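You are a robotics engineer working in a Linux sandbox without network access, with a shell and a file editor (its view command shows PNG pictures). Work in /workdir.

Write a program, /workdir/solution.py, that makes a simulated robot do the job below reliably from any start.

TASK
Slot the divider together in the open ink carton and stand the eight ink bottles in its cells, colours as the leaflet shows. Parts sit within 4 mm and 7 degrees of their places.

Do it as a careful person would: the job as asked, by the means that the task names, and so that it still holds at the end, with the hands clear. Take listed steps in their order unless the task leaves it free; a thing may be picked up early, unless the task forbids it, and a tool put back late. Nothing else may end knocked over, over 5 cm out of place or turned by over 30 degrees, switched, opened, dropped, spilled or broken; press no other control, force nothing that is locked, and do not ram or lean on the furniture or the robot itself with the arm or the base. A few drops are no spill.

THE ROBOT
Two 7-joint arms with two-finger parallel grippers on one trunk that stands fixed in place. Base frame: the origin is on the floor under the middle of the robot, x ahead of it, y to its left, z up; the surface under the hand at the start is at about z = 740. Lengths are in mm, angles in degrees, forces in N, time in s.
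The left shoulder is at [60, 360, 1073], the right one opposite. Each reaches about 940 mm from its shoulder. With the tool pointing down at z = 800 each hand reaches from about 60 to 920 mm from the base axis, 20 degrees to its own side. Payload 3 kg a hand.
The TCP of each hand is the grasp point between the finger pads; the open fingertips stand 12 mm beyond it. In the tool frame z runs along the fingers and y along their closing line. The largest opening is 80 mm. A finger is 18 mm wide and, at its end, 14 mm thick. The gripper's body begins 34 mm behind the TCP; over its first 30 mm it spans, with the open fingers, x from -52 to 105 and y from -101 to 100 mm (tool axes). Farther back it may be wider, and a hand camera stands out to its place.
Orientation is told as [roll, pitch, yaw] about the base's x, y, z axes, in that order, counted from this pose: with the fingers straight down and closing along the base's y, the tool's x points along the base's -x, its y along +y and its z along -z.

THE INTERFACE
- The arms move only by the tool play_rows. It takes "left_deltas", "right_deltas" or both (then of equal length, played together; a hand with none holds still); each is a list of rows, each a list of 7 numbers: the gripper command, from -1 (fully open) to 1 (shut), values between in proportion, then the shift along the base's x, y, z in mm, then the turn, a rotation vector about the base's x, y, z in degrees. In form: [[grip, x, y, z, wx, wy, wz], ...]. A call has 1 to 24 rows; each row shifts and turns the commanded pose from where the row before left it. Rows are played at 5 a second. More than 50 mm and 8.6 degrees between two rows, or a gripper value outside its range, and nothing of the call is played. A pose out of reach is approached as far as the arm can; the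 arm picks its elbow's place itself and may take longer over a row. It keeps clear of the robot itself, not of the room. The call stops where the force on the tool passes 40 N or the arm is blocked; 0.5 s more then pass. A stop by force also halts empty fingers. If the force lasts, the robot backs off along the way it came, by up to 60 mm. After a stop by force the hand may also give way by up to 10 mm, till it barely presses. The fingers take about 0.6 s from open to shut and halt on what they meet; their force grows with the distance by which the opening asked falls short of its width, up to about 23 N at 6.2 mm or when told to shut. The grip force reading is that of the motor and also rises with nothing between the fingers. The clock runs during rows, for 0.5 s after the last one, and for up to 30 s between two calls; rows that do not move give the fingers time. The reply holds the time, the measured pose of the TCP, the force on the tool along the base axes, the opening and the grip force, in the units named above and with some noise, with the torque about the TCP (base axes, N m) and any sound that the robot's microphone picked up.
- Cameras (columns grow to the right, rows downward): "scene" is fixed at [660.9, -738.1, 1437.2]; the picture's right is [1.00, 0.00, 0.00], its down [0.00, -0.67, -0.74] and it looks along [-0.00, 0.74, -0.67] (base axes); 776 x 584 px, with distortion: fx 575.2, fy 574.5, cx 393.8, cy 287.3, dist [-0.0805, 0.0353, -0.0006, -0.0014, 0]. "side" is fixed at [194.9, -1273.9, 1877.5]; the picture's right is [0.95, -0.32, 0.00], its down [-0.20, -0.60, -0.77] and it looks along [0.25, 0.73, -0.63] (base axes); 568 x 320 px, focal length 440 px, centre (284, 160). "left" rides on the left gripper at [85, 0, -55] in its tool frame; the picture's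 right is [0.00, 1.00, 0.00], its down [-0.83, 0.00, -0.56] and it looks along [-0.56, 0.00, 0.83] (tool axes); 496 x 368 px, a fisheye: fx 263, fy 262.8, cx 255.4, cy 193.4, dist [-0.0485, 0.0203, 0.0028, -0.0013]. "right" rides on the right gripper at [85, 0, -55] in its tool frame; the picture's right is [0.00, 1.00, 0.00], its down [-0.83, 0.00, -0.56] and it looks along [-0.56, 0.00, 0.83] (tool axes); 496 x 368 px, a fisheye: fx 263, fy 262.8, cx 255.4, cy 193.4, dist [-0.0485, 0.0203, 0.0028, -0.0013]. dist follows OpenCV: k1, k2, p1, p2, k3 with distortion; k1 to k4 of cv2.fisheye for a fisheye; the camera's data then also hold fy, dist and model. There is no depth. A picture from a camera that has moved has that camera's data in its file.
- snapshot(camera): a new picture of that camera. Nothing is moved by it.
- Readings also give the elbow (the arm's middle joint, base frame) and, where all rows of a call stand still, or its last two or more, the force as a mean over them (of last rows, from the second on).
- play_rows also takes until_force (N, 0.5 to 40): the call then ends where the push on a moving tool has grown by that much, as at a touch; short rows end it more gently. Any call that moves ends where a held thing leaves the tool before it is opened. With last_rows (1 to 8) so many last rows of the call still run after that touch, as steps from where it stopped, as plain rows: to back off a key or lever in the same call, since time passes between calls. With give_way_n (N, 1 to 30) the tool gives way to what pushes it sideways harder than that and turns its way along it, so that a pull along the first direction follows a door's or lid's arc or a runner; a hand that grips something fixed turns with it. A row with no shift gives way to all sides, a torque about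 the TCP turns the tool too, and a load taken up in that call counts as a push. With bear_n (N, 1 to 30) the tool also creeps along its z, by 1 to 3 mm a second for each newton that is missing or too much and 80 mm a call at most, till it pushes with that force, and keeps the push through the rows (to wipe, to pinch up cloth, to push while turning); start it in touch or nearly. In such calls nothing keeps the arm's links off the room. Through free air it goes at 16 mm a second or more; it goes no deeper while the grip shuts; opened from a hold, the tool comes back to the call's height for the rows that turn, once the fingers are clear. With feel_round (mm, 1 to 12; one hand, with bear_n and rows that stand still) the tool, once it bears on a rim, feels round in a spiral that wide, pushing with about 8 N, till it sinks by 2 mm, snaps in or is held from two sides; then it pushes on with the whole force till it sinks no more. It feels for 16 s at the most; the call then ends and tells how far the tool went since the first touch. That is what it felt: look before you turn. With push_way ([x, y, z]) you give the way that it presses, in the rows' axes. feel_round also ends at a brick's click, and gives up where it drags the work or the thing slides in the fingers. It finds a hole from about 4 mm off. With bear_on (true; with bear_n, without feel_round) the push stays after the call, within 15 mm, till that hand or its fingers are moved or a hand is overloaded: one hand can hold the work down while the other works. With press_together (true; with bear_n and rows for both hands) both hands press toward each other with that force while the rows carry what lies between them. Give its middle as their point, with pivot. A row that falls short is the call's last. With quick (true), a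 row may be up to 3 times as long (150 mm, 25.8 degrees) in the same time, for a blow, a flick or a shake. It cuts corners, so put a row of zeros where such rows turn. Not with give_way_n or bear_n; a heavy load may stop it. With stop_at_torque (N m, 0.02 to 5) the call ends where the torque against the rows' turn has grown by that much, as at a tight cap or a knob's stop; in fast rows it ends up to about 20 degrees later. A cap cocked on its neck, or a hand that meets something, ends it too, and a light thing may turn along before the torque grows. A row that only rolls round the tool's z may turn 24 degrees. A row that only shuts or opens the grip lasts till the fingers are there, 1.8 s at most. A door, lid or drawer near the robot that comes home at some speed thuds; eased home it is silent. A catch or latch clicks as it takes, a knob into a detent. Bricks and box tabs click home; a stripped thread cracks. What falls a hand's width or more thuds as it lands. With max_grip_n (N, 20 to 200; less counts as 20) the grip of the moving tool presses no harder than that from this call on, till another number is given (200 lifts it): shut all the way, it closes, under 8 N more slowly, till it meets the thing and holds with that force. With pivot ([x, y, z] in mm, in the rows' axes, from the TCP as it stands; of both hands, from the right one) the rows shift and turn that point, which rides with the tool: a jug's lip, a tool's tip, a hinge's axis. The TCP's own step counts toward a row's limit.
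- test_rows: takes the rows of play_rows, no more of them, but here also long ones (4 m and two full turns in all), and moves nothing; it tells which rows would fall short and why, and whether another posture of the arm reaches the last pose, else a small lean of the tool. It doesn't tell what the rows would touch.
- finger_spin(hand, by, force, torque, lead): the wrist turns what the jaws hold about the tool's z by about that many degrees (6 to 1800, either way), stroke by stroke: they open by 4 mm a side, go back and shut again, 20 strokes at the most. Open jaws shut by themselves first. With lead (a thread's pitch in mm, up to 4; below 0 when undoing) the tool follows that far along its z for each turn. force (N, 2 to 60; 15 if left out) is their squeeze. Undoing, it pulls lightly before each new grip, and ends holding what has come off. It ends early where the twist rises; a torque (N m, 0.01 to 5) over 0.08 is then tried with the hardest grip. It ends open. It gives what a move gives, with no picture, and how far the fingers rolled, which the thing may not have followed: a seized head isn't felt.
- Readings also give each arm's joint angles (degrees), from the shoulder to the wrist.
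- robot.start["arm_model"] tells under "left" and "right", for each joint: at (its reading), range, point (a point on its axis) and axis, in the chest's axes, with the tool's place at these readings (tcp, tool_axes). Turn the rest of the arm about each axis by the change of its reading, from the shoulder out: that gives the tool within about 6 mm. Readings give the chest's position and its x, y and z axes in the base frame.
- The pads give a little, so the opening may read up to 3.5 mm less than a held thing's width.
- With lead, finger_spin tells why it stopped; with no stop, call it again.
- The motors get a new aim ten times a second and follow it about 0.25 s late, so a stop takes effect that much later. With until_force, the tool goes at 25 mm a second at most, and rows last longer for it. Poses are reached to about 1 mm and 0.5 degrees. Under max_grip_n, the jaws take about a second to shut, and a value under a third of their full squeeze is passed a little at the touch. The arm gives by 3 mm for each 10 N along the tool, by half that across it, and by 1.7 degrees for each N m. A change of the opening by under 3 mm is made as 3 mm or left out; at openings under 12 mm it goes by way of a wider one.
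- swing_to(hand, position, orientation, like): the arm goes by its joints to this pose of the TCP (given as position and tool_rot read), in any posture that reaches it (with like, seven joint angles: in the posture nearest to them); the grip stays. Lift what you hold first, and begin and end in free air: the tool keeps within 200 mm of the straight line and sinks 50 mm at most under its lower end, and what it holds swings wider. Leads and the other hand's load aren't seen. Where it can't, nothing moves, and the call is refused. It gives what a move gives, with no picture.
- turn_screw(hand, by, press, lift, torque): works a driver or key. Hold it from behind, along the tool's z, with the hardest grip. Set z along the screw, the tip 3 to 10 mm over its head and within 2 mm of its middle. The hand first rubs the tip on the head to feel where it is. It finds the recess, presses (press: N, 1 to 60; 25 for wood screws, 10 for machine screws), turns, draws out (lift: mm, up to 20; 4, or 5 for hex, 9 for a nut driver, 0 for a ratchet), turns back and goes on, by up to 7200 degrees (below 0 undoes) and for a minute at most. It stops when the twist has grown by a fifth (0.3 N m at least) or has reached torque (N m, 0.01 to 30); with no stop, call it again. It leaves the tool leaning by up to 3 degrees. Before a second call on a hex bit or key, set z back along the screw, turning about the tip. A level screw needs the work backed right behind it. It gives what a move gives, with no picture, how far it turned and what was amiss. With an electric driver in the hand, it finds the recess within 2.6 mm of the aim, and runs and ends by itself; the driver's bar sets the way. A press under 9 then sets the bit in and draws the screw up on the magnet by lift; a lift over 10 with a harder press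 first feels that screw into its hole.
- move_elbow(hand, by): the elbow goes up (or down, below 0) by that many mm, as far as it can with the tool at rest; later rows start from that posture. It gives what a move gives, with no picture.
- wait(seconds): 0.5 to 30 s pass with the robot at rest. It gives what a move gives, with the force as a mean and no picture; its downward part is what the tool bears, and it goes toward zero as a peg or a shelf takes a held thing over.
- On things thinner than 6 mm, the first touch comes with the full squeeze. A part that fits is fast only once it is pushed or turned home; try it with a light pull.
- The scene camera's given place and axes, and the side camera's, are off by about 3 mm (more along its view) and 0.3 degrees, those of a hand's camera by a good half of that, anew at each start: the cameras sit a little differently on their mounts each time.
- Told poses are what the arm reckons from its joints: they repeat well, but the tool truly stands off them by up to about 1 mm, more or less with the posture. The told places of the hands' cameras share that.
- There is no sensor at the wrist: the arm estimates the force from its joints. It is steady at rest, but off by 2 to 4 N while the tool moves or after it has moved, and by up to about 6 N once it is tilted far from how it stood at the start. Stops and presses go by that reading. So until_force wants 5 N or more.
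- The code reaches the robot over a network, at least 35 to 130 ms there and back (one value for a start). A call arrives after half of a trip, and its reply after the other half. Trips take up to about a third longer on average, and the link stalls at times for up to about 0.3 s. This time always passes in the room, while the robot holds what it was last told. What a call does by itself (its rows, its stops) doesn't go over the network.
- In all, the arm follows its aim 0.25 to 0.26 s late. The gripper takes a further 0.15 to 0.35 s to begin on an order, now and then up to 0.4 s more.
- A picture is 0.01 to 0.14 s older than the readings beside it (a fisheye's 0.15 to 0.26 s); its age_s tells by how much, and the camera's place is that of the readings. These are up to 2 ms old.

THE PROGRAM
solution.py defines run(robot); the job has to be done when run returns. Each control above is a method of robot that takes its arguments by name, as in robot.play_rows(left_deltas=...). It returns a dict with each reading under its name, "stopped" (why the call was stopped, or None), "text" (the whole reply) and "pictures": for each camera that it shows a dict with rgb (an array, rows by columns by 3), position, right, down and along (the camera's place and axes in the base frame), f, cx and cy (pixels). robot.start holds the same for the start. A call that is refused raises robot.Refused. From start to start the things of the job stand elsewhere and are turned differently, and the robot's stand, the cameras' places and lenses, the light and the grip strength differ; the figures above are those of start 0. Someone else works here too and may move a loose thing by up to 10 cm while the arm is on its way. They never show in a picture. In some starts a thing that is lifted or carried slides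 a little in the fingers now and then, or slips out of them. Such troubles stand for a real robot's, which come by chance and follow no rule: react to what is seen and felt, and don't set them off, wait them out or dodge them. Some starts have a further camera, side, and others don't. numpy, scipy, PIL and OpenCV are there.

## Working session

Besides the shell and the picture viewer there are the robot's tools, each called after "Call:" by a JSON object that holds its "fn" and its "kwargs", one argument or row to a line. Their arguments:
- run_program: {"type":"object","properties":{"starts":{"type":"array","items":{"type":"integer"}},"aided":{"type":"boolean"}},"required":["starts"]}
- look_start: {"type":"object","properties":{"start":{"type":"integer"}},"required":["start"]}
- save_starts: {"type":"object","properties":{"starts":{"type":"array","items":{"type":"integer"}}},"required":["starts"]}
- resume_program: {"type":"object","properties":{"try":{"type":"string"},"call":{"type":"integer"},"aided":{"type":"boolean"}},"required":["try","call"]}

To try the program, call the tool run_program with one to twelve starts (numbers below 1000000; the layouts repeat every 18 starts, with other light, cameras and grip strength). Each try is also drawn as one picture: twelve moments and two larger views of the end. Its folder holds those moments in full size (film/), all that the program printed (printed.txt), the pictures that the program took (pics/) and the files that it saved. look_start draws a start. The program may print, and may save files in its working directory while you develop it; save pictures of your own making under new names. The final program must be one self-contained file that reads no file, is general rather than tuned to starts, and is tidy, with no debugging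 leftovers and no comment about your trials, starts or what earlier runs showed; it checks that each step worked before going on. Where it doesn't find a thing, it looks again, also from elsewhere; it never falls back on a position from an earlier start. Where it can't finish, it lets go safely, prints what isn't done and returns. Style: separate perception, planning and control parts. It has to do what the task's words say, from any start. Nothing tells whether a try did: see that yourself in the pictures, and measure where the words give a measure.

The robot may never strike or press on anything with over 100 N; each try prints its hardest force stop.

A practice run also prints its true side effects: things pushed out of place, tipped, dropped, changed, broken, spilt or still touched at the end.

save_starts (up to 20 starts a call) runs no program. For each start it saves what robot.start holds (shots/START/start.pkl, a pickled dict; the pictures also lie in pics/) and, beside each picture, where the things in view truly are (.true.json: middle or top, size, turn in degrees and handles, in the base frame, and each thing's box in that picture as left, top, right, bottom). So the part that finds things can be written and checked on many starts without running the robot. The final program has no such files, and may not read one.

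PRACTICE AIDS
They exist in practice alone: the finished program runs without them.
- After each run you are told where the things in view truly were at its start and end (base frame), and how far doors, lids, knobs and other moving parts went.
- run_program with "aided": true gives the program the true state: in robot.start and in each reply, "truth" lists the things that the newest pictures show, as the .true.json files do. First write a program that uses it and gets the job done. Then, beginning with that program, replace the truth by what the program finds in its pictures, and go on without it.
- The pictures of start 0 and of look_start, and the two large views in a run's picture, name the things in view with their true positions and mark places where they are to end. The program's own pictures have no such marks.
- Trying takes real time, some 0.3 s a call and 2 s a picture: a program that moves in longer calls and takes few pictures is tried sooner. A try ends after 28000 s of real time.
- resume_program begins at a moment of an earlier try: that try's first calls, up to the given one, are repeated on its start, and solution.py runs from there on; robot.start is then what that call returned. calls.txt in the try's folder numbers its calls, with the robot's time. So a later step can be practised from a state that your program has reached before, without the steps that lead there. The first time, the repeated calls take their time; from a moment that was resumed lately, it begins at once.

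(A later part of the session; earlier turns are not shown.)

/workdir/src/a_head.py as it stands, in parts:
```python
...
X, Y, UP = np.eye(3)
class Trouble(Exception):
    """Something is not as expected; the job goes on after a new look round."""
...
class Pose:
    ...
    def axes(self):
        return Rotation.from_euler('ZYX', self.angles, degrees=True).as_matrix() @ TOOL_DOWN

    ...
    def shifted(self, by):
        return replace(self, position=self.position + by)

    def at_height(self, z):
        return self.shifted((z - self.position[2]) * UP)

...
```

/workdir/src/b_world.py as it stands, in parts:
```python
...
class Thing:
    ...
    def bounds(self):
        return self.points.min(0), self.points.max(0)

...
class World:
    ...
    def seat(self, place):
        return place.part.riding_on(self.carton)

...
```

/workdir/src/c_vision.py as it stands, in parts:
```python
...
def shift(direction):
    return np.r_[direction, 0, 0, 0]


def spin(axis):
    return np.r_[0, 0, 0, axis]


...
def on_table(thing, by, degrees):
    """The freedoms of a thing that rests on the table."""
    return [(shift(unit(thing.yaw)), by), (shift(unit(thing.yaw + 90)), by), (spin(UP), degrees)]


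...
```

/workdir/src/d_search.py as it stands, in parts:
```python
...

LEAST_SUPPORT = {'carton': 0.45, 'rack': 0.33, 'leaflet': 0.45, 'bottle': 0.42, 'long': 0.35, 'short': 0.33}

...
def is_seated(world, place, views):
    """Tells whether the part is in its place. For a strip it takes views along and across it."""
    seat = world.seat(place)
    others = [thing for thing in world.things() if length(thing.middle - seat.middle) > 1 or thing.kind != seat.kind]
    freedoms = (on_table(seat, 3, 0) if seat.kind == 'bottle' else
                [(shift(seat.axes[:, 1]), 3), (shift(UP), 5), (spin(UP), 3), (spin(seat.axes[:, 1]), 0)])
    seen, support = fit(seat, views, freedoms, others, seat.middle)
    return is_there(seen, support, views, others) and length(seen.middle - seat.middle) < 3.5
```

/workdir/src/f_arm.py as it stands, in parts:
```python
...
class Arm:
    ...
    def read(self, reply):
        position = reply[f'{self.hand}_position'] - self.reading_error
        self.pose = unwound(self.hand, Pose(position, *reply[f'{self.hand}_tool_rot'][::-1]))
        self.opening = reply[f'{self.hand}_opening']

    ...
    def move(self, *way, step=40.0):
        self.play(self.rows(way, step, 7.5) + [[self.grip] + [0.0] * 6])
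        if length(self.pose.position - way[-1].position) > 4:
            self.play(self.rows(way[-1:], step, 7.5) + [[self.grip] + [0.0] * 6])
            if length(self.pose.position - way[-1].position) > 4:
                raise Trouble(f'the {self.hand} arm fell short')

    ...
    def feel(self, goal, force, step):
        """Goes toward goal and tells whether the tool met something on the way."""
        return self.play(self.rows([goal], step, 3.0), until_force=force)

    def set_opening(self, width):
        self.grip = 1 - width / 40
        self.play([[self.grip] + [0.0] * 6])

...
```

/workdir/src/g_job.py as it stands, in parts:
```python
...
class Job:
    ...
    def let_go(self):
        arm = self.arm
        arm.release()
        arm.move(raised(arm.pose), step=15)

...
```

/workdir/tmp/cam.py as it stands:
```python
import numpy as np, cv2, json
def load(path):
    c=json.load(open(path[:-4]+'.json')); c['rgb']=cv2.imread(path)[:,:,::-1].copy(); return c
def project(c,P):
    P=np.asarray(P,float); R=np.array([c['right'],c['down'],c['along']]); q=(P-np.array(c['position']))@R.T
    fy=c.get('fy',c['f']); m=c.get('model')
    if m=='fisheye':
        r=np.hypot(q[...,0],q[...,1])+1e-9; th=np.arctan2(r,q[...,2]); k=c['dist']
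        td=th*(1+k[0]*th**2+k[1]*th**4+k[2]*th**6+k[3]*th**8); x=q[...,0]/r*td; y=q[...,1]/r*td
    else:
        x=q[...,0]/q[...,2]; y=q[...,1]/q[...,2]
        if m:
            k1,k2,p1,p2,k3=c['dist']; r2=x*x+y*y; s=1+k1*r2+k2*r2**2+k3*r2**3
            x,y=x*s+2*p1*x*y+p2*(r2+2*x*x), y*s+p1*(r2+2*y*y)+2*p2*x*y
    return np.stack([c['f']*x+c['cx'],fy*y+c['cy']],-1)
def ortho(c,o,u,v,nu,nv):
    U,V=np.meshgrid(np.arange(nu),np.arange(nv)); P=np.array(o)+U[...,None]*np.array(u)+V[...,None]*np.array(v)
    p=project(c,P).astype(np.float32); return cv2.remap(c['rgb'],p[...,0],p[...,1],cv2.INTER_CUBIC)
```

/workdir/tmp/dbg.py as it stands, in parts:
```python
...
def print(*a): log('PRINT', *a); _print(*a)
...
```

```bash
cd /workdir && cat src/e_plan.py src/f_arm.py
```

```text
# ============================================================================================
# Planning: grasps, set-down poses and ways through the air
# ============================================================================================

SIDE = {'left': 1, 'right': -1}
SHOULDER = {hand: np.array([60.0, 360.0 * side, 1073.0]) for hand, side in SIDE.items()}
WRIST_BEHIND_TOOL, WRIST_OFFSET = 207.0, 88.0
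LEAST_STRETCH, MOST_STRETCH, MOST_WRIST_TURN = 215.0, 714.0, 160.0
HOVER = 50.0
OVER_ALL = TABLE + WALL + BOTTLE_HIGH + 16
CAP_GRIP = BOTTLE_HIGH - 7
PITCHES = (0, 10, -10, 20, -20, 28, -28, 35)


def stretch(hand, pose):
    """About how far the wrist has to be from the shoulder."""
    along = pose.axes[:, 2]
    arm = SHOULDER[hand] - pose.drawn_back(WRIST_BEHIND_TOOL).position
    return math.hypot(length(np.cross(arm, along)) - WRIST_OFFSET, arm @ along)


def wrist_turn(hand, pose):
    """How far the last joint is from the middle of its range."""
    return pose.yaw - heading(pose.position - SHOULDER[hand]) + 45 * SIDE[hand]


def unwound(hand, pose):
    """The same pose, with the yaw by which the wrist gets there within its range."""
    return replace(pose, yaw=pose.yaw - wrist_turn(hand, pose) + wrap(wrist_turn(hand, pose)))


def strain(hand, poses):
    """How awkward these poses are for the arm; infinite when one is out of its reach."""
    stretches = [stretch(hand, pose) for pose in poses]
    turned = abs(wrist_turn(hand, poses[0]))
    if max(stretches) > MOST_STRETCH or min(stretches) < LEAST_STRETCH or turned > MOST_WRIST_TURN:
        return math.inf
    return (0.5 * max(0, max(stretches) - 690) + 0.2 * max(0, 260 - min(stretches))
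            + 0.3 * max(0, turned - 130) + 0.02 * abs(wrist_turn(hand, poses[0]) - 45 * SIDE[hand]))


def openings(thing, grasp):
    """The openings with which to come to a thing and to leave it."""
    if thing.kind != 'bottle':
        return 24.0, 12.0
    return (46.0, 33.0) if thing.to_own(grasp.position)[2] > CAP_FROM else (52.0, 46.0)


def grasps(thing):
    """Ways to hold a thing: each a cost and the tool poses that give that hold."""
    if thing.kind == 'bottle' and thing.upright:
        cap = thing.to_base(CAP_GRIP * UP)
        for pitch in PITCHES:
            yield 0.7 * abs(pitch), [Pose(cap, yaw, pitch) for yaw in range(0, 360, 15)]
    elif thing.kind == 'bottle':
        capward = heading(thing.axes[:, 2])
        for pitch in (42, 48, 36):
            yield abs(pitch - 42), [Pose(thing.to_base(CAP_GRIP * UP) + 2 * UP, capward, pitch)]
        for pitch in (0, 15, -15):
            yield abs(pitch), [Pose(thing.to_base(35 * UP) + 3 * UP, capward + half, pitch) for half in (0, 180)]
    elif thing.upright:
        for pitch, (depth, cost), along in itertools.product(PITCHES, ((3, 0), (0, 2), (-3, 6)), (0, 20, -20)):
            top = thing.to_base((STRIP_HIGH - depth) * UP)
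            yield (0.7 * abs(pitch) + cost + 0.4 * abs(along),
                   [Pose(top + along * unit(yaw), yaw, pitch) for yaw in (thing.yaw, thing.yaw + 180)])


def set_down_poses(load, target, lowest_tip=-math.inf):
    """The tool poses that bring a held thing to target, or as near over it as lowest_tip allows."""
    pitch = math.degrees(math.atan2(load.axes[0, 2], -load.axes[2, 2]))
    if not target.upright:
        pitch = wrap(pitch + 90, 180)
    if abs(pitch) > 60:
        return []
    tip = 11 * math.cos(math.radians(pitch)) + 9 * abs(math.sin(math.radians(pitch)))
    poses = []
    for yaw in target.yaw + np.arange(0, 360, 15 if load.kind == 'bottle' else 180):
        pose = Pose(np.zeros(3), yaw, pitch)
        there = load.riding_on(pose)
        if there.axes[:, 2] @ target.axes[:, 2] > 0.99:
            pose = pose.shifted(target.position - there.position)
            poses.append(pose.at_height(max(pose.position[2], lowest_tip + tip)))
    return poses


def carried(pose, load, opening):
    """The gripper and what it holds, at this pose."""
    gripper = Thing('gripper', pose.position, pose.axes, opening=opening)
    return [gripper, load.riding_on(pose)] if load else [gripper]


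def raised(pose, load=None):
    """The pose lifted till the gripper and its load are over all things but the leaflet."""
    lowest = min(thing.bounds[0][2] for thing in carried(pose, load, 80))
    return pose.shifted(max(0.0, OVER_ALL + (0 if load else 25) - lowest) * UP)


@dataclass
class Transfer:
    cost: float
    hand: str
    thing: Thing
    grasp: Pose
    set_down: Pose


class Planner:
    def __init__(self, world):
        self.world = world
        self.refused = []

    def clearance(self, movers, obstacles):
        gap = min(mover.points[:, 2].min() - TABLE + 4 for mover in movers)
        for mover in movers:
            if self.world.wall:
                gap = min(gap, -self.world.wall.to_own(mover.points)[:, 1].max())
            for obstacle in obstacles:
                gap = mover.gap(obstacle, min(gap, 25.0))
        return gap

    def best_pose(self, hand, poses, opening, obstacles, budget=math.inf):
        """The cost and the pose that the hand reaches most easily and with the most room."""
        best = (budget, None)
        options = []
        for pose in poses:
            pose = unwound(hand, pose)
            options.append((strain(hand, [pose, pose.drawn_back(HOVER), pose.shifted(100 * UP)]), pose))
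        for cost, pose in sorted(options, key=lambda option: option[0]):
            if cost >= best[0]:
                break
            if any(hand == other and same_pose(pose, refused) for other, refused in self.refused):
                continue
            room = math.inf
            for near in (pose, pose.shifted(20 * UP), pose.drawn_back(22), pose.drawn_back(HOVER), pose.shifted(100 * UP)):
                room = min(room, self.clearance(carried(near, None, opening), obstacles))
                total = cost + 0.15 * max(0, 15 - room) ** 2
                if room < 1.8 or total >= best[0]:
                    break
            else:
                best = (total, pose)
        return best

    def set_down(self, hand, load, target, but=None, budget=math.inf):
        """The cost and the best tool pose for putting a held thing at target."""
        opening = openings(load, Pose(np.zeros(3), 0))[1]
        poses = set_down_poses(load, target, self.lowest_tip(target))
        crossed = self.lowest_tip(target) > 0
        obstacles = [thing for thing in self.world.things(but) if not (crossed and thing.kind == 'long')]
        return self.best_pose(hand, poses, opening, obstacles, budget)

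    def lowest_tip(self, target):
        """A short strip is let go before the fingertips meet the long strip that it crosses."""
        crosses = target.kind == 'short' and target.gap(self.world.carton) < 5
        return target.bounds[1][2] + 2.5 if crosses else -math.inf

    def transfer(self, thing, target, busy_hand, budget=math.inf):
        """The best way to bring a thing to target with one grasp, or None."""
        best = None
        obstacles = self.world.things(but=thing)
        for hold_cost, poses in sorted(grasps(thing), key=lambda option: option[0]):
            for hand in SIDE:
                cost = hold_cost + 2 * (hand != busy_hand) + 0.03 * max(0, -SIDE[hand] * thing.position[1])
                if cost >= budget or not set_down_poses(thing.seen_from(poses[0]), target):
                    continue
                pick_cost, grasp = self.best_pose(hand, poses, openings(thing, poses[0])[0], obstacles, budget - cost)
                if grasp:
                    cost += pick_cost
                    put_cost, pose = self.set_down(hand, thing.seen_from(grasp), target, thing, budget - cost)
                    if pose:
                        best = Transfer(cost + put_cost, hand, thing, grasp, pose)
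                        budget = best.cost
        return best

    def free_spots(self, thing):
        """Places on the table, or for a strip in the rack, where a thing can be put for now."""
        others = self.world.things(but=thing)
        if thing.kind != 'bottle':
            return [strip for strip in self.world.grooves(thing.kind)
                    if all(strip.gap(other) > 10 for other in others if other is not self.world.rack)]
        spots = [resting('bottle', thing.colour, (x, y), 0) for x, y in self.world.free_table
                 if 340 < x < 700 and abs(y) < 450]
        spots = [spot for spot in spots if all(spot.gap(other, 50) >= 50 for other in others)]
        return sorted(spots, key=lambda spot: length(spot.position - thing.position)
                      + length(spot.position - self.world.carton.position))

    def routes(self, hand, start, goal, load, opening):
        """Ways from start to goal that go up, across and down and keep clear of all things."""
        first, last = raised(start, load), raised(goal, load)
        obstacles = self.world.things()
        least = min(12.0, *(self.clearance(carried(pose, load, opening), obstacles) - 1 for pose in (first, last)))
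        for back, up in sorted(itertools.product((0, 60, 130, 220), (0, 50, 120)), key=sum):
            way = [first, *(pose.shifted(up * UP - min(back, max(0, pose.position[0] - 350)) * X)
                            for pose in (first, last)), last]
            poses = [pose for a, b in zip(way, way[1:]) for pose in steps(a, b, 25, 10)]
            if all(LEAST_STRETCH - 20 < stretch(hand, pose) < MOST_STRETCH + 5
                   and self.clearance(carried(pose, load, opening), obstacles) > least for pose in poses):
                yield [*way, goal]

    def viewpoints(self, thing, yaws, busy_hand):
        """Hands and poses from which to look down at a thing closely, the easiest first."""
        options = []
        for hand, yaw, pitch in itertools.product(SIDE, yaws, (15, 0)):
            pose = unwound(hand, Pose(thing.position + 150 * UP + (15 - pitch) * 3 * unit(yaw), yaw, pitch))
            if self.clearance(carried(pose, None, 80), self.world.things()) > 15:
                options.append((strain(hand, [pose]) + 0.2 * (15 - pitch) + 15 * (hand != busy_hand), hand, pose))
        return [option[1:] for option in sorted(options, key=lambda option: option[0]) if option[0] < math.inf]


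def same_pose(a, b):
    return length(a.position - b.position) < 8 and length(a.angles - b.angles) < 5


def steps(start, goal, most_shift, most_turn):
    """Poses that lead from start to goal in even steps no larger than these."""
    count = max(math.ceil(length(goal.position - start.position) / most_shift),
                math.ceil(np.abs(goal.angles - start.angles).sum() / most_turn))
    return [start.towards(goal, (i + 1) / count) for i in range(count)]


# ============================================================================================
# Control: one arm with its gripper and its camera
# ============================================================================================

MOST_ROWS = 24


class Arm:
    def __init__(self, robot, hand):
        self.robot, self.hand = robot, hand
        self.grip = -1.0
        self.load = None
        self.least_opening = 0.0
        self.mount_error = np.zeros(3)
        self.reading_error = np.zeros(3)
        self.pose = None
        self.read(robot.start)

    def read(self, reply):
        position = reply[f'{self.hand}_position'] - self.reading_error
        self.pose = unwound(self.hand, Pose(position, *reply[f'{self.hand}_tool_rot'][::-1]))
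        self.opening = reply[f'{self.hand}_opening']

    def rows(self, way, most_shift, most_turn):
        poses = [pose for a, b in zip([self.pose, *way], way) for pose in steps(a, b, most_shift, most_turn)]
        return [[self.grip, *(b.position - a.position).tolist(),
                 *Rotation.from_matrix(b.axes @ a.axes.T).as_rotvec(degrees=True).tolist()]
                for a, b in zip([self.pose, *poses], poses)]

    def play(self, rows, **limits):
        """Plays the rows and tells whether they ended at a touch that limits asked for."""
        for first in range(0, len(rows), MOST_ROWS):
            reply = self.robot.play_rows(**{f'{self.hand}_deltas': rows[first:first + MOST_ROWS]}, **limits)
            self.read(reply)
            stopped = reply['stopped']
            if self.load and (self.opening < self.least_opening or 'left the tool' in (stopped or '')):
                name, self.load = self.load.name, None
                raise Trouble(f'the {name} slipped out of the {self.hand} hand')
            if stopped and not limits:
                raise Trouble(f'the {self.hand} arm was stopped: {stopped}')
            if stopped:
                return True
        return False

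    def can_follow(self, way):
        rows = self.rows(way, 400, 80)
        return not rows or 'fall short' not in self.robot.test_rows(**{f'{self.hand}_deltas': rows[:MOST_ROWS]})['text']

    def move(self, *way, step=40.0):
        self.play(self.rows(way, step, 7.5) + [[self.grip] + [0.0] * 6])
        if length(self.pose.position - way[-1].position) > 4:
            self.play(self.rows(way[-1:], step, 7.5) + [[self.grip] + [0.0] * 6])
            if length(self.pose.position - way[-1].position) > 4:
                raise Trouble(f'the {self.hand} arm fell short')

    def settle(self, goal):
        for _ in range(4):
            if length((self.pose.position - goal.position)[:2]) < 0.45 and abs(self.pose.yaw - goal.yaw) < 0.4:
                return
            self.move(goal)

    def feel(self, goal, force, step):
        """Goes toward goal and tells whether the tool met something on the way."""
        return self.play(self.rows([goal], step, 3.0), until_force=force)

    def set_opening(self, width):
        self.grip = 1 - width / 40
        self.play([[self.grip] + [0.0] * 6])

    def grasp(self, thing):
        """Shuts the fingers on a thing and checks that they hold something of its width."""
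        load = thing.seen_from(self.pose)
        on_cap = thing.to_own(self.pose.position)[2] > CAP_FROM
        width = STRIP_THICK if thing.kind != 'bottle' else 2 * (CAP_RADIUS if on_cap else BOTTLE_RADIUS)
        before = self.opening
        self.set_opening(0)
        if not max(1.0, width - 4) < self.opening < width + 3:
            self.set_opening(before)
            raise Trouble(f'the {self.hand} hand missed the {thing.name}')
        self.load, self.least_opening = centred(load), max(0.8, width - 8)

    def release(self):
        width = openings(self.load, Pose(np.zeros(3), 0))[1]
        self.load = None
        self.set_opening(width)

    def look(self):
        """Takes a picture; its camera data also tell by how much the arm's readings are off."""
        view = View(self.robot.snapshot(camera=self.hand)['pictures'][self.hand], self.opening, self.mount_error)
        error = self.pose.position - view.tool.position
        self.reading_error = self.reading_error + error
        self.pose = self.pose.shifted(-error)
        return view

    def calibrate(self, views):
        error = mount_error(views)
        self.mount_error = self.mount_error + error
        for view in views:
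            view.eye = view.eye + view.tool.axes @ error


def centred(load):
    """The load as the shutting fingers leave it: square between the pads."""
    up = normalised(load.axes[:, 2] * (1, 0, 1))
    across = Y if load.axes[1, 1] > 0 else -Y
    return replace(load, position=load.position * (1, 0, 1), axes=np.column_stack([np.cross(across, up), across, up]))
```

```bash
cd /workdir && cat src/g_job.py; cat tmp/dbg.py; cat tmp/lib.py; cat tmp/chk.py; cat tmp/x2.py; ls runs tmp
```

```text
# ============================================================================================
# The job
# ============================================================================================

MOST_MOVES, MOST_TROUBLES = 45, 16
NUDGES = ((0, 0), (0, 0), (1.5, 0), (-1.5, 0), (0, 1.5), (0, -1.5))


def stations(hand, second_look):
    """Poses high over the table from which the hand's camera surveys its side."""
    side = SIDE[hand]
    poses = ([(600, 60, 0, 20), (380, 200, 0, 25), (520, 560, 20, 10)] if second_look else
             [(480, 230, 0, 10), (520, 200, 0, -22), (620, 420, -60, 10)])
    return [Pose(np.array([x, y * side, 1080.0]), yaw * side, pitch) for x, y, yaw, pitch in poses]


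def rest_pose(hand):
    return Pose(np.array([400.0, 560.0 * SIDE[hand], 1040.0]), 20.0 * SIDE[hand])


class Job:
    def __init__(self, robot):
        self.robot = robot
        self.world = World()
        self.planner = Planner(self.world)
        self.arms = {hand: Arm(robot, hand) for hand in SIDE}
        self.arm = self.arms['right']
        self.surveyed = False
        self.unseen = []

    def run(self):
        troubles = 0
        for _ in range(MOST_MOVES):
            try:
                if not self.surveyed:
                    self.survey()
                    self.surveyed = True
                if not self.world.open_places():
                    self.inspect_carton([place for place in self.world.places if place.part.kind == 'bottle'])
                    if self.world.open_places():
                        raise NotSeen('all bottles in their cells')
                    break
                self.advance()
            except Trouble as trouble:
                print(f'{trouble}; looking round again')
                troubles, self.surveyed = troubles + 1, False
                if troubles >= MOST_TROUBLES:
                    break
                self.robot.wait(seconds=2)
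        self.finish()

    # ---- getting about

    def use(self, hand):
        """Makes this hand the working one; the other one waits out of the way."""
        other, = (arm for arm in self.arms.values() if arm.hand != hand)
        self.arm = other
        if not same_pose(other.pose, rest_pose(other.hand)):
            self.travel(rest_pose(other.hand))
        self.arm = self.arms[hand]
        return self.arm

    def travel(self, goal, then=()):
        arm = self.arm
        opening = max(arm.opening, 40 * (1 - arm.grip))
        for way in itertools.islice(self.planner.routes(arm.hand, arm.pose, goal, arm.load, opening), 4):
            if arm.can_follow([*way, *then]):
                if way[0].position[2] > arm.pose.position[2] + 5:
                    arm.move(way[0], step=20)
                return arm.move(*way[1:])
        raise NoWay(arm.hand)

    # ---- looking

    def look_round(self, second_look):
        views = []
        for arm in sorted(self.arms.values(), key=lambda arm: arm is not self.arm):
            self.use(arm.hand)
            if not arm.load:
                arm.grip = -1.0
            own = []
            for pose in stations(arm.hand, second_look):
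                self.travel(pose)
                own.append(arm.look())
            if not arm.load and not arm.mount_error.any():
                arm.calibrate(own)
            views += own
        return views

    def look_closely(self, thing, yaws):
        for hand, pose in self.planner.viewpoints(thing, yaws, self.arm.hand):
            if not self.arms[hand].load:
                try:
                    self.use(hand).grip = -1.0
                    self.travel(pose)
                    return self.arm.look()
                except NoWay:
                    continue
        raise NotSeen(f'the {thing.name} from close by')

    def survey(self):
        """Looks over the whole table; if something is missing, also closely and from elsewhere."""
        world = self.world
        held = [arm.load for arm in self.arms.values() if arm.load]
        views = self.look_round(second_look=False)
        try:
            self.understand(Search(views), held, thoroughly=False)
        except NotSeen:
            views += self.look_round(second_look=True)
            self.understand(Search(views), held, thoroughly=False)
        if self.unseen:
            views += self.inspect_carton(world.open_places())
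            self.understand(Search(views), held, thoroughly=False)
        if self.unseen:
            self.understand(Search(views + self.look_round(second_look=True)), held, thoroughly=True)

    def understand(self, search, held, thoroughly):
        world = self.world
        find_fixtures(world, search)
        if not world.places:
            world.wall = Thing('wall', world.leaflet.position + STAND_DEEP * unit(world.leaflet.yaw + 90), turn(world.leaflet.yaw * UP))
            world.places = places_for(read_leaflet(world.leaflet, search.views))
        world.free_table = search.free_table()
        self.unseen = find_loose_parts(world, search, held, thoroughly)

    def track_carton(self, view, also=()):
        held = [self.arm.load.riding_on(view.tool)] if self.arm.load else []
        carton = track(self.world.carton, [view], [*self.world.things(but=self.world.carton), *held, *also])
        if not carton:
            raise NotSeen('the carton where it was')
        self.world.carton = carton

    def inspect_carton(self, places):
        """Looks into the carton from two sides and notes which of these places are filled."""
        world, views = self.world, []
        for side in (45, -45):
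            view = self.look_closely(world.carton, [world.carton.yaw + side + half for half in (0, 180)])
            before = world.carton
            self.track_carton(view)
            for earlier in views:
                earlier.eye = earlier.eye + world.carton.position - before.position
            views.append(view)
        for place in places:
            place.filled = is_seated(world, place, views)
        return views

    def follow(self, thing, view):
        """Updates a loose part from a close view. A strip in the rack is found by way of the rack."""
        world = self.world
        index, base = world.loose.index(thing), world.rack if world.in_rack(thing) else thing
        seen = track(base, [view], world.things(but=base))
        if not seen:
            raise NotSeen(f'the {base.name} where it was')
        if base is thing:
            world.loose[index] = seen
        else:
            world.loose = [part.following(base, seen) if world.in_rack(part) else part for part in world.loose]
            world.rack = seen
        return world.loose[index]

    # ---- choosing the next move

    def advance(self):
        """Makes the next move: a part into its place, or else a part to where it can be taken."""
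        world = self.world
        step = min(place.step for place in world.open_places())
        places = [place for place in world.open_places() if place.step == step]
        for arm in self.arms.values():
            if arm.load:
                self.use(arm.hand)
                return self.dispose(places)
        for place in places:
            transfer = None
            for thing in filter(place.suits, world.loose):
                if world.is_ready(thing):
                    budget = transfer.cost if transfer else math.inf
                    transfer = self.planner.transfer(thing, world.seat(place), self.arm.hand, budget) or transfer
            if transfer:
                return self.take(transfer) and self.fill(place)
        for thing in world.loose:
            if any(place.suits(thing) for place in places) and self.move_aside(thing):
                return
        raise Trouble('no way found to bring the next part to its place')

    def move_aside(self, thing):
        """Stands a thing on a free spot, or if it lies badly for that, first lays it there."""
        spots = self.planner.free_spots(thing)[:12]
        lying = [resting(thing.kind, thing.colour, spot.position, yaw, lying=True)
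                 for spot in spots[:3] for yaw in (0, 180)] if not thing.upright else []
        for target in spots + lying:
            transfer = self.planner.transfer(thing, target, self.arm.hand)
            if transfer:
                if self.take(transfer):
                    self.put_aside(target)
                return True
        return False

    def dispose(self, places):
        """Finds a use for what the working hand still holds after a trouble."""
        arm = self.arm
        for place in places:
            if place.suits(arm.load) and self.planner.set_down(arm.hand, arm.load, self.world.seat(place))[1]:
                return self.fill(place)
        self.free_hand()

    def free_hand(self):
        arm = self.arm
        for target in self.planner.free_spots(arm.load.riding_on(arm.pose)):
            for option in (target, resting(target.kind, target.colour, target.position, 0, lying=True)):
                if self.planner.set_down(arm.hand, arm.load, option)[1]:
                    return self.put_aside(option)
        raise Trouble(f'no spot found for the {arm.load.name}')

    # ---- handling

    def take(self, transfer):
        """Grasps a thing. Gives False where the arm cannot make this transfer after all."""
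        world, thing, grasp = self.world, transfer.thing, transfer.grasp
        arm = self.use(transfer.hand)
        load = thing.seen_from(grasp)
        arm.grip = 1 - openings(thing, grasp)[0] / 40
        try:
            self.travel(grasp.drawn_back(HOVER), then=[grasp, raised(grasp, load), raised(transfer.set_down, load), transfer.set_down])
        except NoWay:
            self.planner.refused += [(arm.hand, grasp)]
            return False
        seen = self.follow(thing, arm.look())
        turned = 0 if thing.kind == 'bottle' and thing.upright else wrap(seen.yaw - thing.yaw)
        grasp = Pose(seen.to_base(thing.to_own(grasp.position)), grasp.yaw + turned, grasp.pitch)
        arm.settle(grasp.drawn_back(HOVER))
        if arm.feel(grasp, 10, 5):
            arm.move(grasp.drawn_back(HOVER))
            raise Trouble(f'the fingers met something on their way to the {thing.name}')
        arm.settle(grasp)
        arm.grasp(seen)
        world.loose.remove(seen)
        return True

    def carry_over(self, target):
        """Carries the load over target; gives the planned set-down pose and a view from there."""
        arm = self.arm
        pose = self.planner.set_down(arm.hand, arm.load, target)[1]
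        if not pose:
            raise Trouble(f'no room to put the {arm.load.name} down')
        try:
            self.travel(raised(pose, arm.load), then=[pose])
        except NoWay:
            self.planner.refused += [(arm.hand, pose)]
            raise
        return pose, self.look_past_load()

    def look_past_load(self):
        """Takes a picture, and notes from it how far a held bottle has slid in the fingers."""
        arm = self.arm
        view = arm.look()
        if arm.load.kind == 'bottle':
            arm.load = track_held(arm.load, view) or arm.load
        return view

    def aim(self, planned, target):
        """The set-down pose nearest to the planned one, for the load as it is held now."""
        poses = set_down_poses(self.arm.load, target, self.planner.lowest_tip(target))
        if not poses:
            raise Trouble(f'the {self.arm.load.name} has turned in the fingers')
        pose = min(poses, key=lambda pose: abs(wrap(pose.yaw - planned.yaw)))
        return replace(pose, yaw=planned.yaw + wrap(pose.yaw - planned.yaw))

    def lower(self, pose, to_touch):
        """Lowers the load to pose and tells whether it got there."""
        arm = self.arm
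        touched = arm.feel(pose.shifted(5 * UP) if to_touch else pose, 9, 4)
        if to_touch and not touched:
            arm.feel(pose.shifted(-4 * UP), 6, 1.5)
        return arm.pose.position[2] < pose.position[2] + 8

    def let_go(self):
        arm = self.arm
        arm.release()
        arm.move(raised(arm.pose), step=15)

    def fill(self, place):
        world, arm = self.world, self.arm
        pose, view = self.carry_over(world.seat(place))
        self.track_carton(view)

        def over_rim(pose):
            return pose.shifted((world.carton.bounds[1][2] + 8 - arm.load.riding_on(pose).position[2]) * UP)

        for along, across in NUDGES:
            above = over_rim(self.aim(pose, world.seat(place)))
            arm.move(above.at_height(max(arm.pose.position[2], above.position[2])), above, step=20)
            self.track_carton(self.look_past_load())
            pose = self.aim(pose, world.seat(place)).shifted(along * unit(pose.yaw) + across * unit(pose.yaw + 90))
            arm.settle(over_rim(pose))
            if self.lower(pose, to_touch=place.part.kind != 'short'):
                break
            arm.move(arm.pose.at_height(above.position[2]), step=10)
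        else:
            self.free_hand()
            raise Trouble(f'the {place.part.name} does not go in')
        self.let_go()
        if place.part.kind == 'bottle':
            view = arm.look()
            self.track_carton(view, also=[world.seat(place)])
            place.filled = is_seated(world, place, [view])
        else:
            self.inspect_carton([place])
        if not place.filled:
            raise NotSeen(f'the {place.part.name} in its place')

    def put_aside(self, target):
        arm = self.arm
        pose = self.aim(self.carry_over(target)[0], target)
        arm.move(raised(pose, arm.load), pose.shifted(25 * UP), step=20)
        arm.settle(pose.shifted(25 * UP))
        if not self.lower(pose, to_touch=True):
            raise Trouble(f'the {arm.load.name} met something on its way down')
        self.world.loose.append(target)
        self.surveyed = False
        self.let_go()

    def finish(self):
        for hand, arm in self.arms.items():
            try:
                if arm.load:
                    self.use(hand)
                    self.free_hand()
            except Trouble as trouble:
                print(trouble)
        try:
            for hand in SIDE:
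                self.use(hand)
        except Trouble as trouble:
            print(trouble)
        left = [place.part.name for place in self.world.open_places()]
        print('not done: the leaflet could not be read' if not self.world.places else
              f'not done: {", ".join(left)}' if left else 'done')


def run(robot):
    Job(robot).run()


# ---------------- debug harness (development only)
import json, time, traceback
_L = open('log.txt', 'w'); _META = []; _TRUTH = [None]; _T0 = time.time(); _NOW = [0]
def log(*a): _L.write(f'{_NOW[0]:6.1f} ' + ' '.join(str(np.round(x, 1).tolist()) if isinstance(x, np.ndarray) else f'{x:.2f}' if isinstance(x, float) else str(x) for x in a) + '\n'); _L.flush()
_print = print
def print(*a): log('PRINT', *a); _print(*a)
def fp(p): return f'{np.round(p.position,1).tolist()} y{p.yaw:.0f} p{getattr(p,"pitch",0):.0f}' if p else None
def _wrap(cls, name, after=None, before=None):
    f = cls[name] if isinstance(cls, dict) else getattr(cls, name)
    def g(*a, **k):
        if before: before(*a, **k)
        r = f(*a, **k)
        if after: after(r, *a, **k)
        return r
    cls.__setitem__(name, g) if isinstance(cls, dict) else setattr(cls, name, g)
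def _true(thing):
    if not _TRUTH[0]: return ''
    c = [t for t in _TRUTH[0] if thing.kind in t['name'] and (thing.kind != 'bottle' or thing.colour in t['name'])]
    if not c: return 'truth: none'
    t = min(c, key=lambda t: length(thing.middle - t['centre'])); return f'err {np.round(thing.middle - t["centre"], 1).tolist()} tilt {t["tilt"]}'
_SUP = [0]
_FIT = [None]
_wrap(globals(), 'fit', lambda r, *a, **k: (_SUP.__setitem__(0, float(r[1])), _FIT.__setitem__(0, r[0])))
_wrap(globals(), 'is_seated', lambda r, w, p, v: log('  seated', p.part.name, bool(r), _SUP[0], (_FIT[0].middle - w.seat(p).middle) @ w.carton.axes, _true(_FIT[0]) if r else ''))
_GR = [0, None, False]; _CAP = dict(time=800, troubles=4)
def _grasped(r, s, t): _GR[:2] = _NOW[0], s.pose.position; log('  grasped', s.opening)
_wrap(Arm, 'grasp', _grasped)
_wrap(Job, 'survey', before=lambda s: _GR.__setitem__(2, True))
MOST_TROUBLES = _CAP['troubles']
def _dump(truth):
    log('  TRUTH', '; '.join(f"{t['name'][:5]} {[round(c) for c in t['centre']]} y{t['yaw']:.0f} t{t['tilt']:.0f}" for t in truth if t['tilt'] > 4 and 'leaflet' not in t['name'] or 'divider' in t['name']))
_wrap(globals(), 'track', lambda r, t, *a, **k: log('  track', t.name, _SUP[0], *((r.position - t.position, wrap(r.yaw - t.yaw), _true(r)) if r else ('FAIL', fp(t), _true(t)))))
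_wrap(globals(), 'track_held', lambda r, t, v: log('  held', t.name, _SUP[0], *((r.position - t.position, float(np.degrees(np.arcsin(np.cross(t.axes[:, 2], r.axes[:, 2])[1]))), _true(r.riding_on(v.tool))) if r else ('FAIL',))))
_wrap(Job, 'take', before=lambda s, t: log('TAKE', t.thing.name, t.hand, f'cost {t.cost:.0f}', fp(t.grasp), '->', fp(t.set_down)), after=lambda r, s, t: r or log('  REFUSED'))
_wrap(Job, 'lower', lambda r, s, p, **k: log('  lower', r, s.arm.pose.position - p.position))
_wrap(Job, 'understand', lambda r, s, v, *a, **k: log('SURVEY', len(v.views), 'unseen', s.unseen, '; '.join(f'{t.name[:5]} {t.middle[0]:.0f},{t.middle[1]:.0f} y{t.yaw:.0f}' + ('' if t.upright or t.kind == 'leaflet' else ' LYING') for t in (s.world.carton, s.world.rack, s.world.leaflet, *s.world.loose))))
_wrap(Arm, 'can_follow', lambda r, s, w: r or log('  cannot follow', _NOW[1], [fp(p) for p in w]))
_wrap(Arm, 'calibrate', lambda r, s, v: log('mount', s.hand, s.mount_error))
_NOW.append('')
class _Robot:
    def __init__(s, r): s.r = r; s.start = r.start; s.Refused = r.Refused; s.last = r.start
    def __getattr__(s, n):
        def g(**k):
            r = getattr(s.r, n)(**k); _NOW[0] = r.get('time', _NOW[0])
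            if 'left_opening' in r: s.last = r
            if n == 'test_rows': _NOW[1] = r['text'][:400]
            if n == 'snapshot':
                _TRUTH[0] = r.get('truth'); st = [f.name for f in traceback.extract_stack()]
                _META.append(dict(tag=st[-3], cam=k['camera'], truth=r.get('truth'), opening=s.last.get(k['camera'] + '_opening'))); json.dump(_META, open('meta.json', 'w')); log('  pic', len(_META) - 1, st[-3])
            if r.get('stopped') and 'changed by as much' not in r['stopped']:
                h = 'left' if 'left_deltas' in k else 'right'
                log('  STOP', r['stopped'], 'since grasp', float(_NOW[0] - _GR[0]), np.array(r[h + '_position']) - (_GR[1] if _GR[1] is not None else 0))
            if n == 'snapshot' and _GR[2] and _NOW[0] > 30 and r.get('truth'): _GR[2] = False; _dump(r['truth'])
            if _NOW[0] > _CAP['time']: raise SystemExit
            if 'heard' in r['text']: log('  HEARD', [l for l in r['text'].split('\n') if 'heard' in l])
            return r
        return g
def run(robot):
    try: Job(_Robot(robot)).run()
    except SystemExit: print('harness time cap')
    finally: log('END real', time.time() - _T0, 'cpu', time.process_time())
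import sys, json, glob, os
sys.path.insert(0,'/workdir/tmp')
from data import shots
from cam import load
_src=''.join(open(f).read() for f in sorted(glob.glob('/workdir/src/[a-z]_*.py')))
exec(compile(_src,'solution','exec'),globals())
RUNS={1:'007_start1',2:'007_start2',0:'009_start0',**{i:f'008_start{i}' for i in range(3,10)},**{i:f'009_start{i}' for i in range(10,18)}}
def run_shots(i): return shots('/workdir/runs/'+RUNS[i])
def mkview(m,err=np.zeros(3)): return View(load(m['file']),m['opening'],err)
def true_things(truth):
    out=[]
    for t in truth:
        n=t['name']; c=np.array(t['centre'],float); A=turn(t['yaw']*UP)
        k='carton' if 'carton' in n else 'rack' if 'rack' in n else 'long' if 'long' in n else 'short' if 'short' in n else 'bottle' if 'bottle' in n else 'leaflet'
        if k=='leaflet':
            if 'leaflet' not in SHAPES: continue
            out.append(resting(k,'paper',c+A@(0,-96.5,0),t['yaw'])); continue
        th=Thing(k,c-(t['size'][2]/2+1)*UP,A,n.split()[0] if k=='bottle' else 'card'); th.tilt_true=t['tilt']; out.append(th)
    return out
def draw(view,things,scale=2,others=(),col=(0,255,255),im=None,samples=None):
    if im is None: im=cv2.resize(np.clip(view.rgb[:,:,::-1]*1.3,0,255).astype(np.uint8),None,fx=scale,fy=scale,interpolation=cv2.INTER_CUBIC)
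    for t in things:
        own=t.shape.outline(t.to_own(view.eye)) if samples is None else samples; P=t.to_base(own[:,:3]); px=view.project(P); seen=np.ones(len(P),bool)
        if samples is None:
            seen=sample(view.free,px)>.5
            for o in (*things,*others): seen&=~o.hides(P,view.eye)
        for u,v in (px[seen]+.5)*scale-.5: cv2.circle(im,(int(u*16),int(v*16)),14,col,-1,cv2.LINE_AA,4)
    return im
def tile(ims,cols,f='/workdir/tmp/m0.jpg'):
    ims=list(ims)
    while len(ims)%cols: ims.append(ims[0]*0)
    cv2.imwrite(f,np.vstack([np.hstack(ims[i:i+cols]) for i in range(0,len(ims),cols)]),[1,90])
np.set_printoptions(suppress=True,precision=2,linewidth=200)
def errs(m):
    return {h:mount_error([mkview(x) for x in m if x['cam']==h and x['tag']=='survey'][:2]) for h in ('left','right')}
"""final errors of aided runs: python3 tmp/chk.py 012"""
import sys,json,glob,numpy as np
def check(T):
    c=[t for t in T if 'carton' in t['name']][0]; a=np.radians(c['yaw']); R=np.array([[np.cos(a),-np.sin(a)],[np.sin(a),np.cos(a)]])
    ds=[];db=[];ya=[];cells={}
    for t in T:
        p=(np.array(t['centre'][:2])-c['centre'][:2])@R; n=t['name']
        if 'divider' in n:
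            q=np.array([0 if 'long' in n else np.clip(round(p[0]/40),-1,1)*40,0]); ds.append(np.linalg.norm([*(p-q),t['centre'][2]-768])); ya.append(max(abs((t['yaw']-c['yaw']-90*('short' in n)+90)%180-90),t.get('tilt',0)))
        elif 'bottle' in n:
            i,j=int(np.clip(p[0]//40+2,0,3)),int(p[1]<0); cells[j,i]=n[:3].replace('bla','K')[0].upper(); db.append(np.linalg.norm([p[0]-(i-1.5)*40,p[1]-(20-40*j),t['centre'][2]-787])); ya.append(t.get('tilt',0))
    pat=''.join(cells.get((j,i),'-') for j in (0,1) for i in range(4))
    ok=len(ds)==4 and len(db)==8 and max(ds+db)<4 and max(ya)<7 and pat in('GRBKBKGR','RGKBKBRG')
    return f"{'OK ' if ok else 'BAD'} strips {max(ds or [99]):.1f} bottles {max(db or [99]):.1f} angle {max(ya or [99]):.0f} {pat}"
if __name__=='__main__':
    for d in sorted(glob.glob(f'/workdir/runs/{sys.argv[1]}_*')):
        m=json.load(open(d+'/meta.json'))
        x=[x for x in m if any('carton' in t['name'] for t in x['truth'] or [])][-1]
        print(d.split('/')[-1],check(x['truth']))

def run(robot):
    J=Job(robot); J.survey(); w=J.world
    def T(tag):
        r=robot.snapshot(camera=J.arm.hand); t=min([t for t in r['truth'] if 'short' in t['name']],key=lambda t:length(np.array(t['centre'])-J.arm.pose.position))
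        print(tag,J.arm.pose.position.round(1),J.arm.opening,t['centre'],t['yaw'],t['tilt']); return t
    s=[t for t in w.loose if t.kind=='short'][0]
    J.take(J.planner.transfer(s,w.seat(w.places[1]),'left')); arm=J.arm
    spot=min([p for p in w.free_table if p[1]>80 and all(resting('bottle','red',p,0).gap(o,90)>=90 for o in w.things())],key=lambda p:length(p-(480,120)))
    J.travel(Pose(np.array([*spot,795.]),0,0,25)); arm.release(); arm.move(raised(arm.pose))
    for name,dy,op in (('across',0,64),('length',90,80)):
        t=T('flat'); arm.grip=1-op/40; arm.look()
        g=Pose(np.array([*t['centre'][:2],TABLE+11]),wrap(t['yaw']+dy,180))
        if name=='across': g=g.shifted(-25*unit(g.yaw))
        arm.move(g.shifted(60*UP)); arm.look(); arm.settle(g.shifted(10*UP)); print('touch',arm.feel(g.shifted(-4*UP),6,1.0),arm.pose.position[2])
        arm.move(arm.pose.shifted(1.0*UP)); T('down')
        arm.set_opening(0); T('shut'); arm.move(arm.pose.shifted(80*UP),step=15); T('up')
        arm.move(replace(arm.pose,roll=30.,pitch=20.)); robot.wait(seconds=3); T('tilted'); arm.move(g.shifted(60*UP),g.shifted(3*UP)); arm.set_opening(op); arm.move(g.shifted(60*UP))
    T('end')
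runs:
002_start0
003_start17
004_start17
005_start17
006_start2
007_start0
007_start1
007_start2
008_start0
008_start3
008_start4
008_start5
008_start6
008_start7
008_start8
008_start9
009_start0
009_start10
009_start11
009_start12
009_start13
009_start14
009_start15
009_start16
009_start17
010_start1
011_start0
011_start1
011_start13
011_start7
012_start0
012_start10
012_start12
012_start13
012_start14
012_start15
012_start16
012_start17
012_start3
012_start5
012_start6
012_start9
013_start6
014_start6
015_start4

tmp:
R.pkl
R0.pkl
R9.pkl
W.pkl
a.png
aided_rest.py
base.py
cam.py
chk.py
col.py
data.py
dbg.py
ev1.py
ev10.py
ev11.py
ev12.py
ev13.py
ev14.py
ev15.py
ev1b.py
ev2.py
ev3.py
ev4.py
ev4b.py
ev5.py
ev6.py
ev7.py
ev8.py
ev9.py
fing.py
fing2.py
l.py
lib.py
m0.jpg
m1.jpg
m13.jpg
m2.jpg
m7.jpg
mk.sh
mont.py
mt.py
o1.txt
o2.txt
old_head.py
rackcal.py
shapecal.py
v1.py
v2.py
v3.py
x1.py
x2.py
```

```bash
cd /workdir && python3 - <<'E'
import re
def sub(f,a,b,n=1):
    s=open(f).read(); assert s.count(a)>=1,(f,a); open(f,'w').write(s.replace(a,b,n))
sub('src/d_search.py','''    freedoms = (on_table(seat, 3, 0) if seat.kind == 'bottle' else
                [(shift(seat.axes[:, 1]), 3), (shift(UP), 5), (spin(UP), 3), (spin(seat.axes[:, 1]), 0)])
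''','''    freedoms = on_table(seat, 3, 0) if seat.kind == 'bottle' else [(shift(seat.axes[:, 1]), 1.5), (spin(UP), 3)]
''')
sub('src/d_search.py',"'long': 0.35, 'short': 0.33}","'long': 0.28, 'short': 0.33}")
sub('src/e_plan.py','''def set_down_poses(''','''def tip_depth(pose):
    """How far the shut fingertips reach below the TCP."""
    return np.abs(pose.axes[2]) @ (9, 14, 11)


def set_down_poses(''')
sub('src/e_plan.py','''    tip = 11 * math.cos(math.radians(pitch)) + 9 * abs(math.sin(math.radians(pitch)))
''','')
sub('src/e_plan.py','lowest_tip + tip)','lowest_tip + tip_depth(pose))')
sub('src/g_job.py','''    def fill(self, place):''','''    def press_home(self, strip):
        """Pushes on a strip with the shut fingers and feels whether it is down in its place."""
        arm = self.arm
        above, home = arm.pose, arm.pose.at_height(strip.bounds[1][2] + tip_depth(arm.pose))
        arm.set_opening(0)
        arm.feel(home.shifted(12 * UP), 9, 5)
        for force in (6, 15):
            arm.feel(home.shifted(-5 * UP), force, 1.5)
            proud = arm.pose.position[2] - home.position[2]
            if proud < 3:
                break
        arm.move(above, step=15)
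        if proud >= 3:
            raise Trouble(f'the {strip.name} stands {proud:.0f} mm proud')

    def fill(self, place):''')
sub('src/g_job.py','''        self.let_go()
        if place.part.kind == 'bottle':''','''        self.let_go()
        if place.part.kind == 'short':
            self.press_home(world.seat(place))
        if place.part.kind == 'bottle':''')
E
cat runs/015_start4/printed.txt; cat runs/015_start4/calls.txt | tail -32 | cut -c1-220; python3 -c "
import json;m=json.load(open('/workdir/runs/012_start13/meta.json'));print(json.dumps(m[-1]['truth'])[:1500])"
```

```text
flat [319.6 104.1 902.3] 12.2 [321.0, 94.0, 741.0] 0.0 90
touch True 753.1637206227285
down [295.9  94.4 754.4] 63.8 [321.0, 94.0, 741.0] 0.0 90
shut [295.8  94.5 754.3] 46.6 [321.0, 94.0, 742.0] 0.0 90
up [295.8  95.  834.4] 46.6 [321.0, 95.0, 822.0] 0.0 90
tilted [296.3  94.5 834.6] 46.6 [316.0, 100.0, 815.0] 0.0 118
Traceback (most recent call last):
  File "solution.py", line 1538, in run
    arm.move(replace(arm.pose,roll=30.,pitch=20.)); robot.wait(seconds=3); T('tilted'); arm.move(g.shifted(60*UP),g.shifted(3*UP)); arm.set_opening(op); arm.move(g.shifted(60*UP))
                                                                                        ~~~~~~~~^^^^^^^^^^^^^^^^^^^^^^^^^^^^^^^^^^
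  File "solution.py", line 1121, in move
    self.play(self.rows(way, step, 7.5) + [[self.grip] + [0.0] * 6])
    ~~~~~~~~~^^^^^^^^^^^^^^^^^^^^^^^^^^^^^^^^^^^^^^^^^^^^^^^^^^^^^^^
  File "solution.py", line 1111, in play
    raise Trouble(f'the {self.hand} arm was stopped: {stopped}')
<run_path>.Trouble: the left arm was stopped: stopped in row 10 (left hand): the force on the tool passed its limit at 46 N (the readings are from after the stop); the commanded pose is now the measured one
20 19.4 s test_rows
21 22.8 s play_rows
22 22.9 s snapshot
23 26.3 s test_rows
24 28.9 s play_rows
25 29.0 s snapshot
26 30.1 s play_rows
27 31.1 s play_rows
28 33.8 s play_rows
29 35.0 s play_rows
30 35.2 s test_rows
31 37.0 s play_rows
32 41.9 s play_rows
33 42.9 s play_rows
34 44.3 s play_rows
35 44.4 s snapshot
36 44.6 s snapshot
37 46.2 s play_rows
38 46.3 s snapshot
39 51.8 s play_rows
40 57.2 s play_rows
41 60.4 s play_rows
42 61.4 s play_rows
43 61.5 s snapshot
44 63.3 s play_rows
45 63.4 s snapshot
46 65.4 s play_rows
47 65.5 s snapshot
48 67.8 s play_rows
49 71.4 s wait
50 71.5 s snapshot
51 74.3 s play_rows
[{"name": "open ink carton", "centre": [588.0, -171.0, 767.0], "size": [165.0, 85.0, 54.0], "yaw": -167.0, "tilt": 0, "foot_top_z": [740.0, 794.0]}, {"name": "long divider strip", "centre": [587.0, -171.0, 768.0], "size": [156.0, 3.0, 48.0], "yaw": 14.0, "tilt": 0, "foot_top_z": [744.0, 792.0]}, {"name": "short divider strip", "centre": [588.0, -171.0, 768.0], "size": [76.0, 3.0, 48.0], "yaw": -77.0, "tilt": 1, "foot_top_z": [744.0, 792.0]}, {"name": "short divider strip", "centre": [626.0, -162.0, 768.0], "size": [76.0, 3.0, 48.0], "yaw": -76.0, "tilt": 1, "foot_top_z": [744.0, 792.0]}, {"name": "short divider strip", "centre": [618.0, 129.0, 763.0], "size": [76.0, 3.0, 48.0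], "yaw": -111.0, "tilt": 90, "foot_top_z": [762.0, 765.0]}, {"name": "black stencil ink bottle", "centre": [637.0, -503.0, 783.0], "size": [34.0, 34.0, 86.0], "yaw": -112.0, "tilt": 0, "foot_top_z": [740.0, 826.0]}, {"name": "black stencil ink bottle", "centre": [603.0, -45.0, 783.0], "size": [34.0, 34.0, 86.0], "yaw": 9.0, "tilt": 0, "foot_top_z": [740.0, 826.0]}, {"name": "blue stencil ink bottle", "centre": [645.0, -426.0, 783.0], "size": [34.0, 34.0, 86.0], "yaw": -33.0, "tilt": 0, "foot_top_z": [740.0, 826.0]}, {"name": "blue stencil ink bottle", "centre": [725.0, -304.0, 783.0], "size": [34.0, 34.0, 86.0], "yaw": 29.0, "tilt": 0, "foot_top_z": [740.0, 826.0]}, {"name": "red stencil ink bottle", "centre": [591.0, -288.0, 783.0], "size": [34.0, 34.0, 86.0], "yaw": -172.0, "tilt": 0, "foot_top_z": [74
```

```bash
cd /workdir && grep -h -B3 "STOP" runs/01[0-4]*/log.txt | grep -E "STOP|grasped" | cut -c1-200 | head -50; grep -l "left the tool" runs/*/log.txt
```

```text
 111.2   STOP stopped in row 8 (left hand): the held thing left the tool; the commanded pose is now the measured one
 681.5   STOP stopped in row 12 (left hand): the held thing left the tool; the commanded pose is now the measured one
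 354.5   grasped 22.80
 356.0   STOP stopped in row 5 (right hand): the held thing left the tool; the commanded pose is now the measured one since grasp 1.50 [-0.5, 0.3, 68.7]
 397.3   grasped 22.60
 398.9   STOP stopped in row 5 (right hand): the held thing left the tool; the commanded pose is now the measured one since grasp 1.60 [0.5, 0.7, 77.3]
 177.0   grasped 2.60
 178.6   STOP stopped in row 5 (left hand): the held thing left the tool; the commanded pose is now the measured one since grasp 1.60 [-1.4, 0.9, 83.5]
 297.4   grasped 23.00
 298.8   STOP stopped in row 4 (right hand): the held thing left the tool; the commanded pose is now the measured one since grasp 1.40 [-0.9, -0.5, 64.8]
 167.1   grasped 23.80
 171.9   STOP stopped in row 10 (right hand): the held thing left the tool; the commanded pose is now the measured one since grasp 4.80 [99.3, 321.8, 102.4]
 317.0   grasped 23.20
 320.6   STOP stopped in row 6 (right hand): the held thing left the tool; the commanded pose is now the measured one since grasp 3.60 [29.6, 144.5, 102.6]
runs/008_start9/log.txt
runs/009_start10/log.txt
runs/009_start12/log.txt
runs/009_start13/log.txt
runs/009_start17/log.txt
runs/011_start13/log.txt
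runs/012_start10/log.txt
runs/012_start13/log.txt
runs/012_start15/log.txt
runs/012_start17/log.txt
runs/012_start6/log.txt
```

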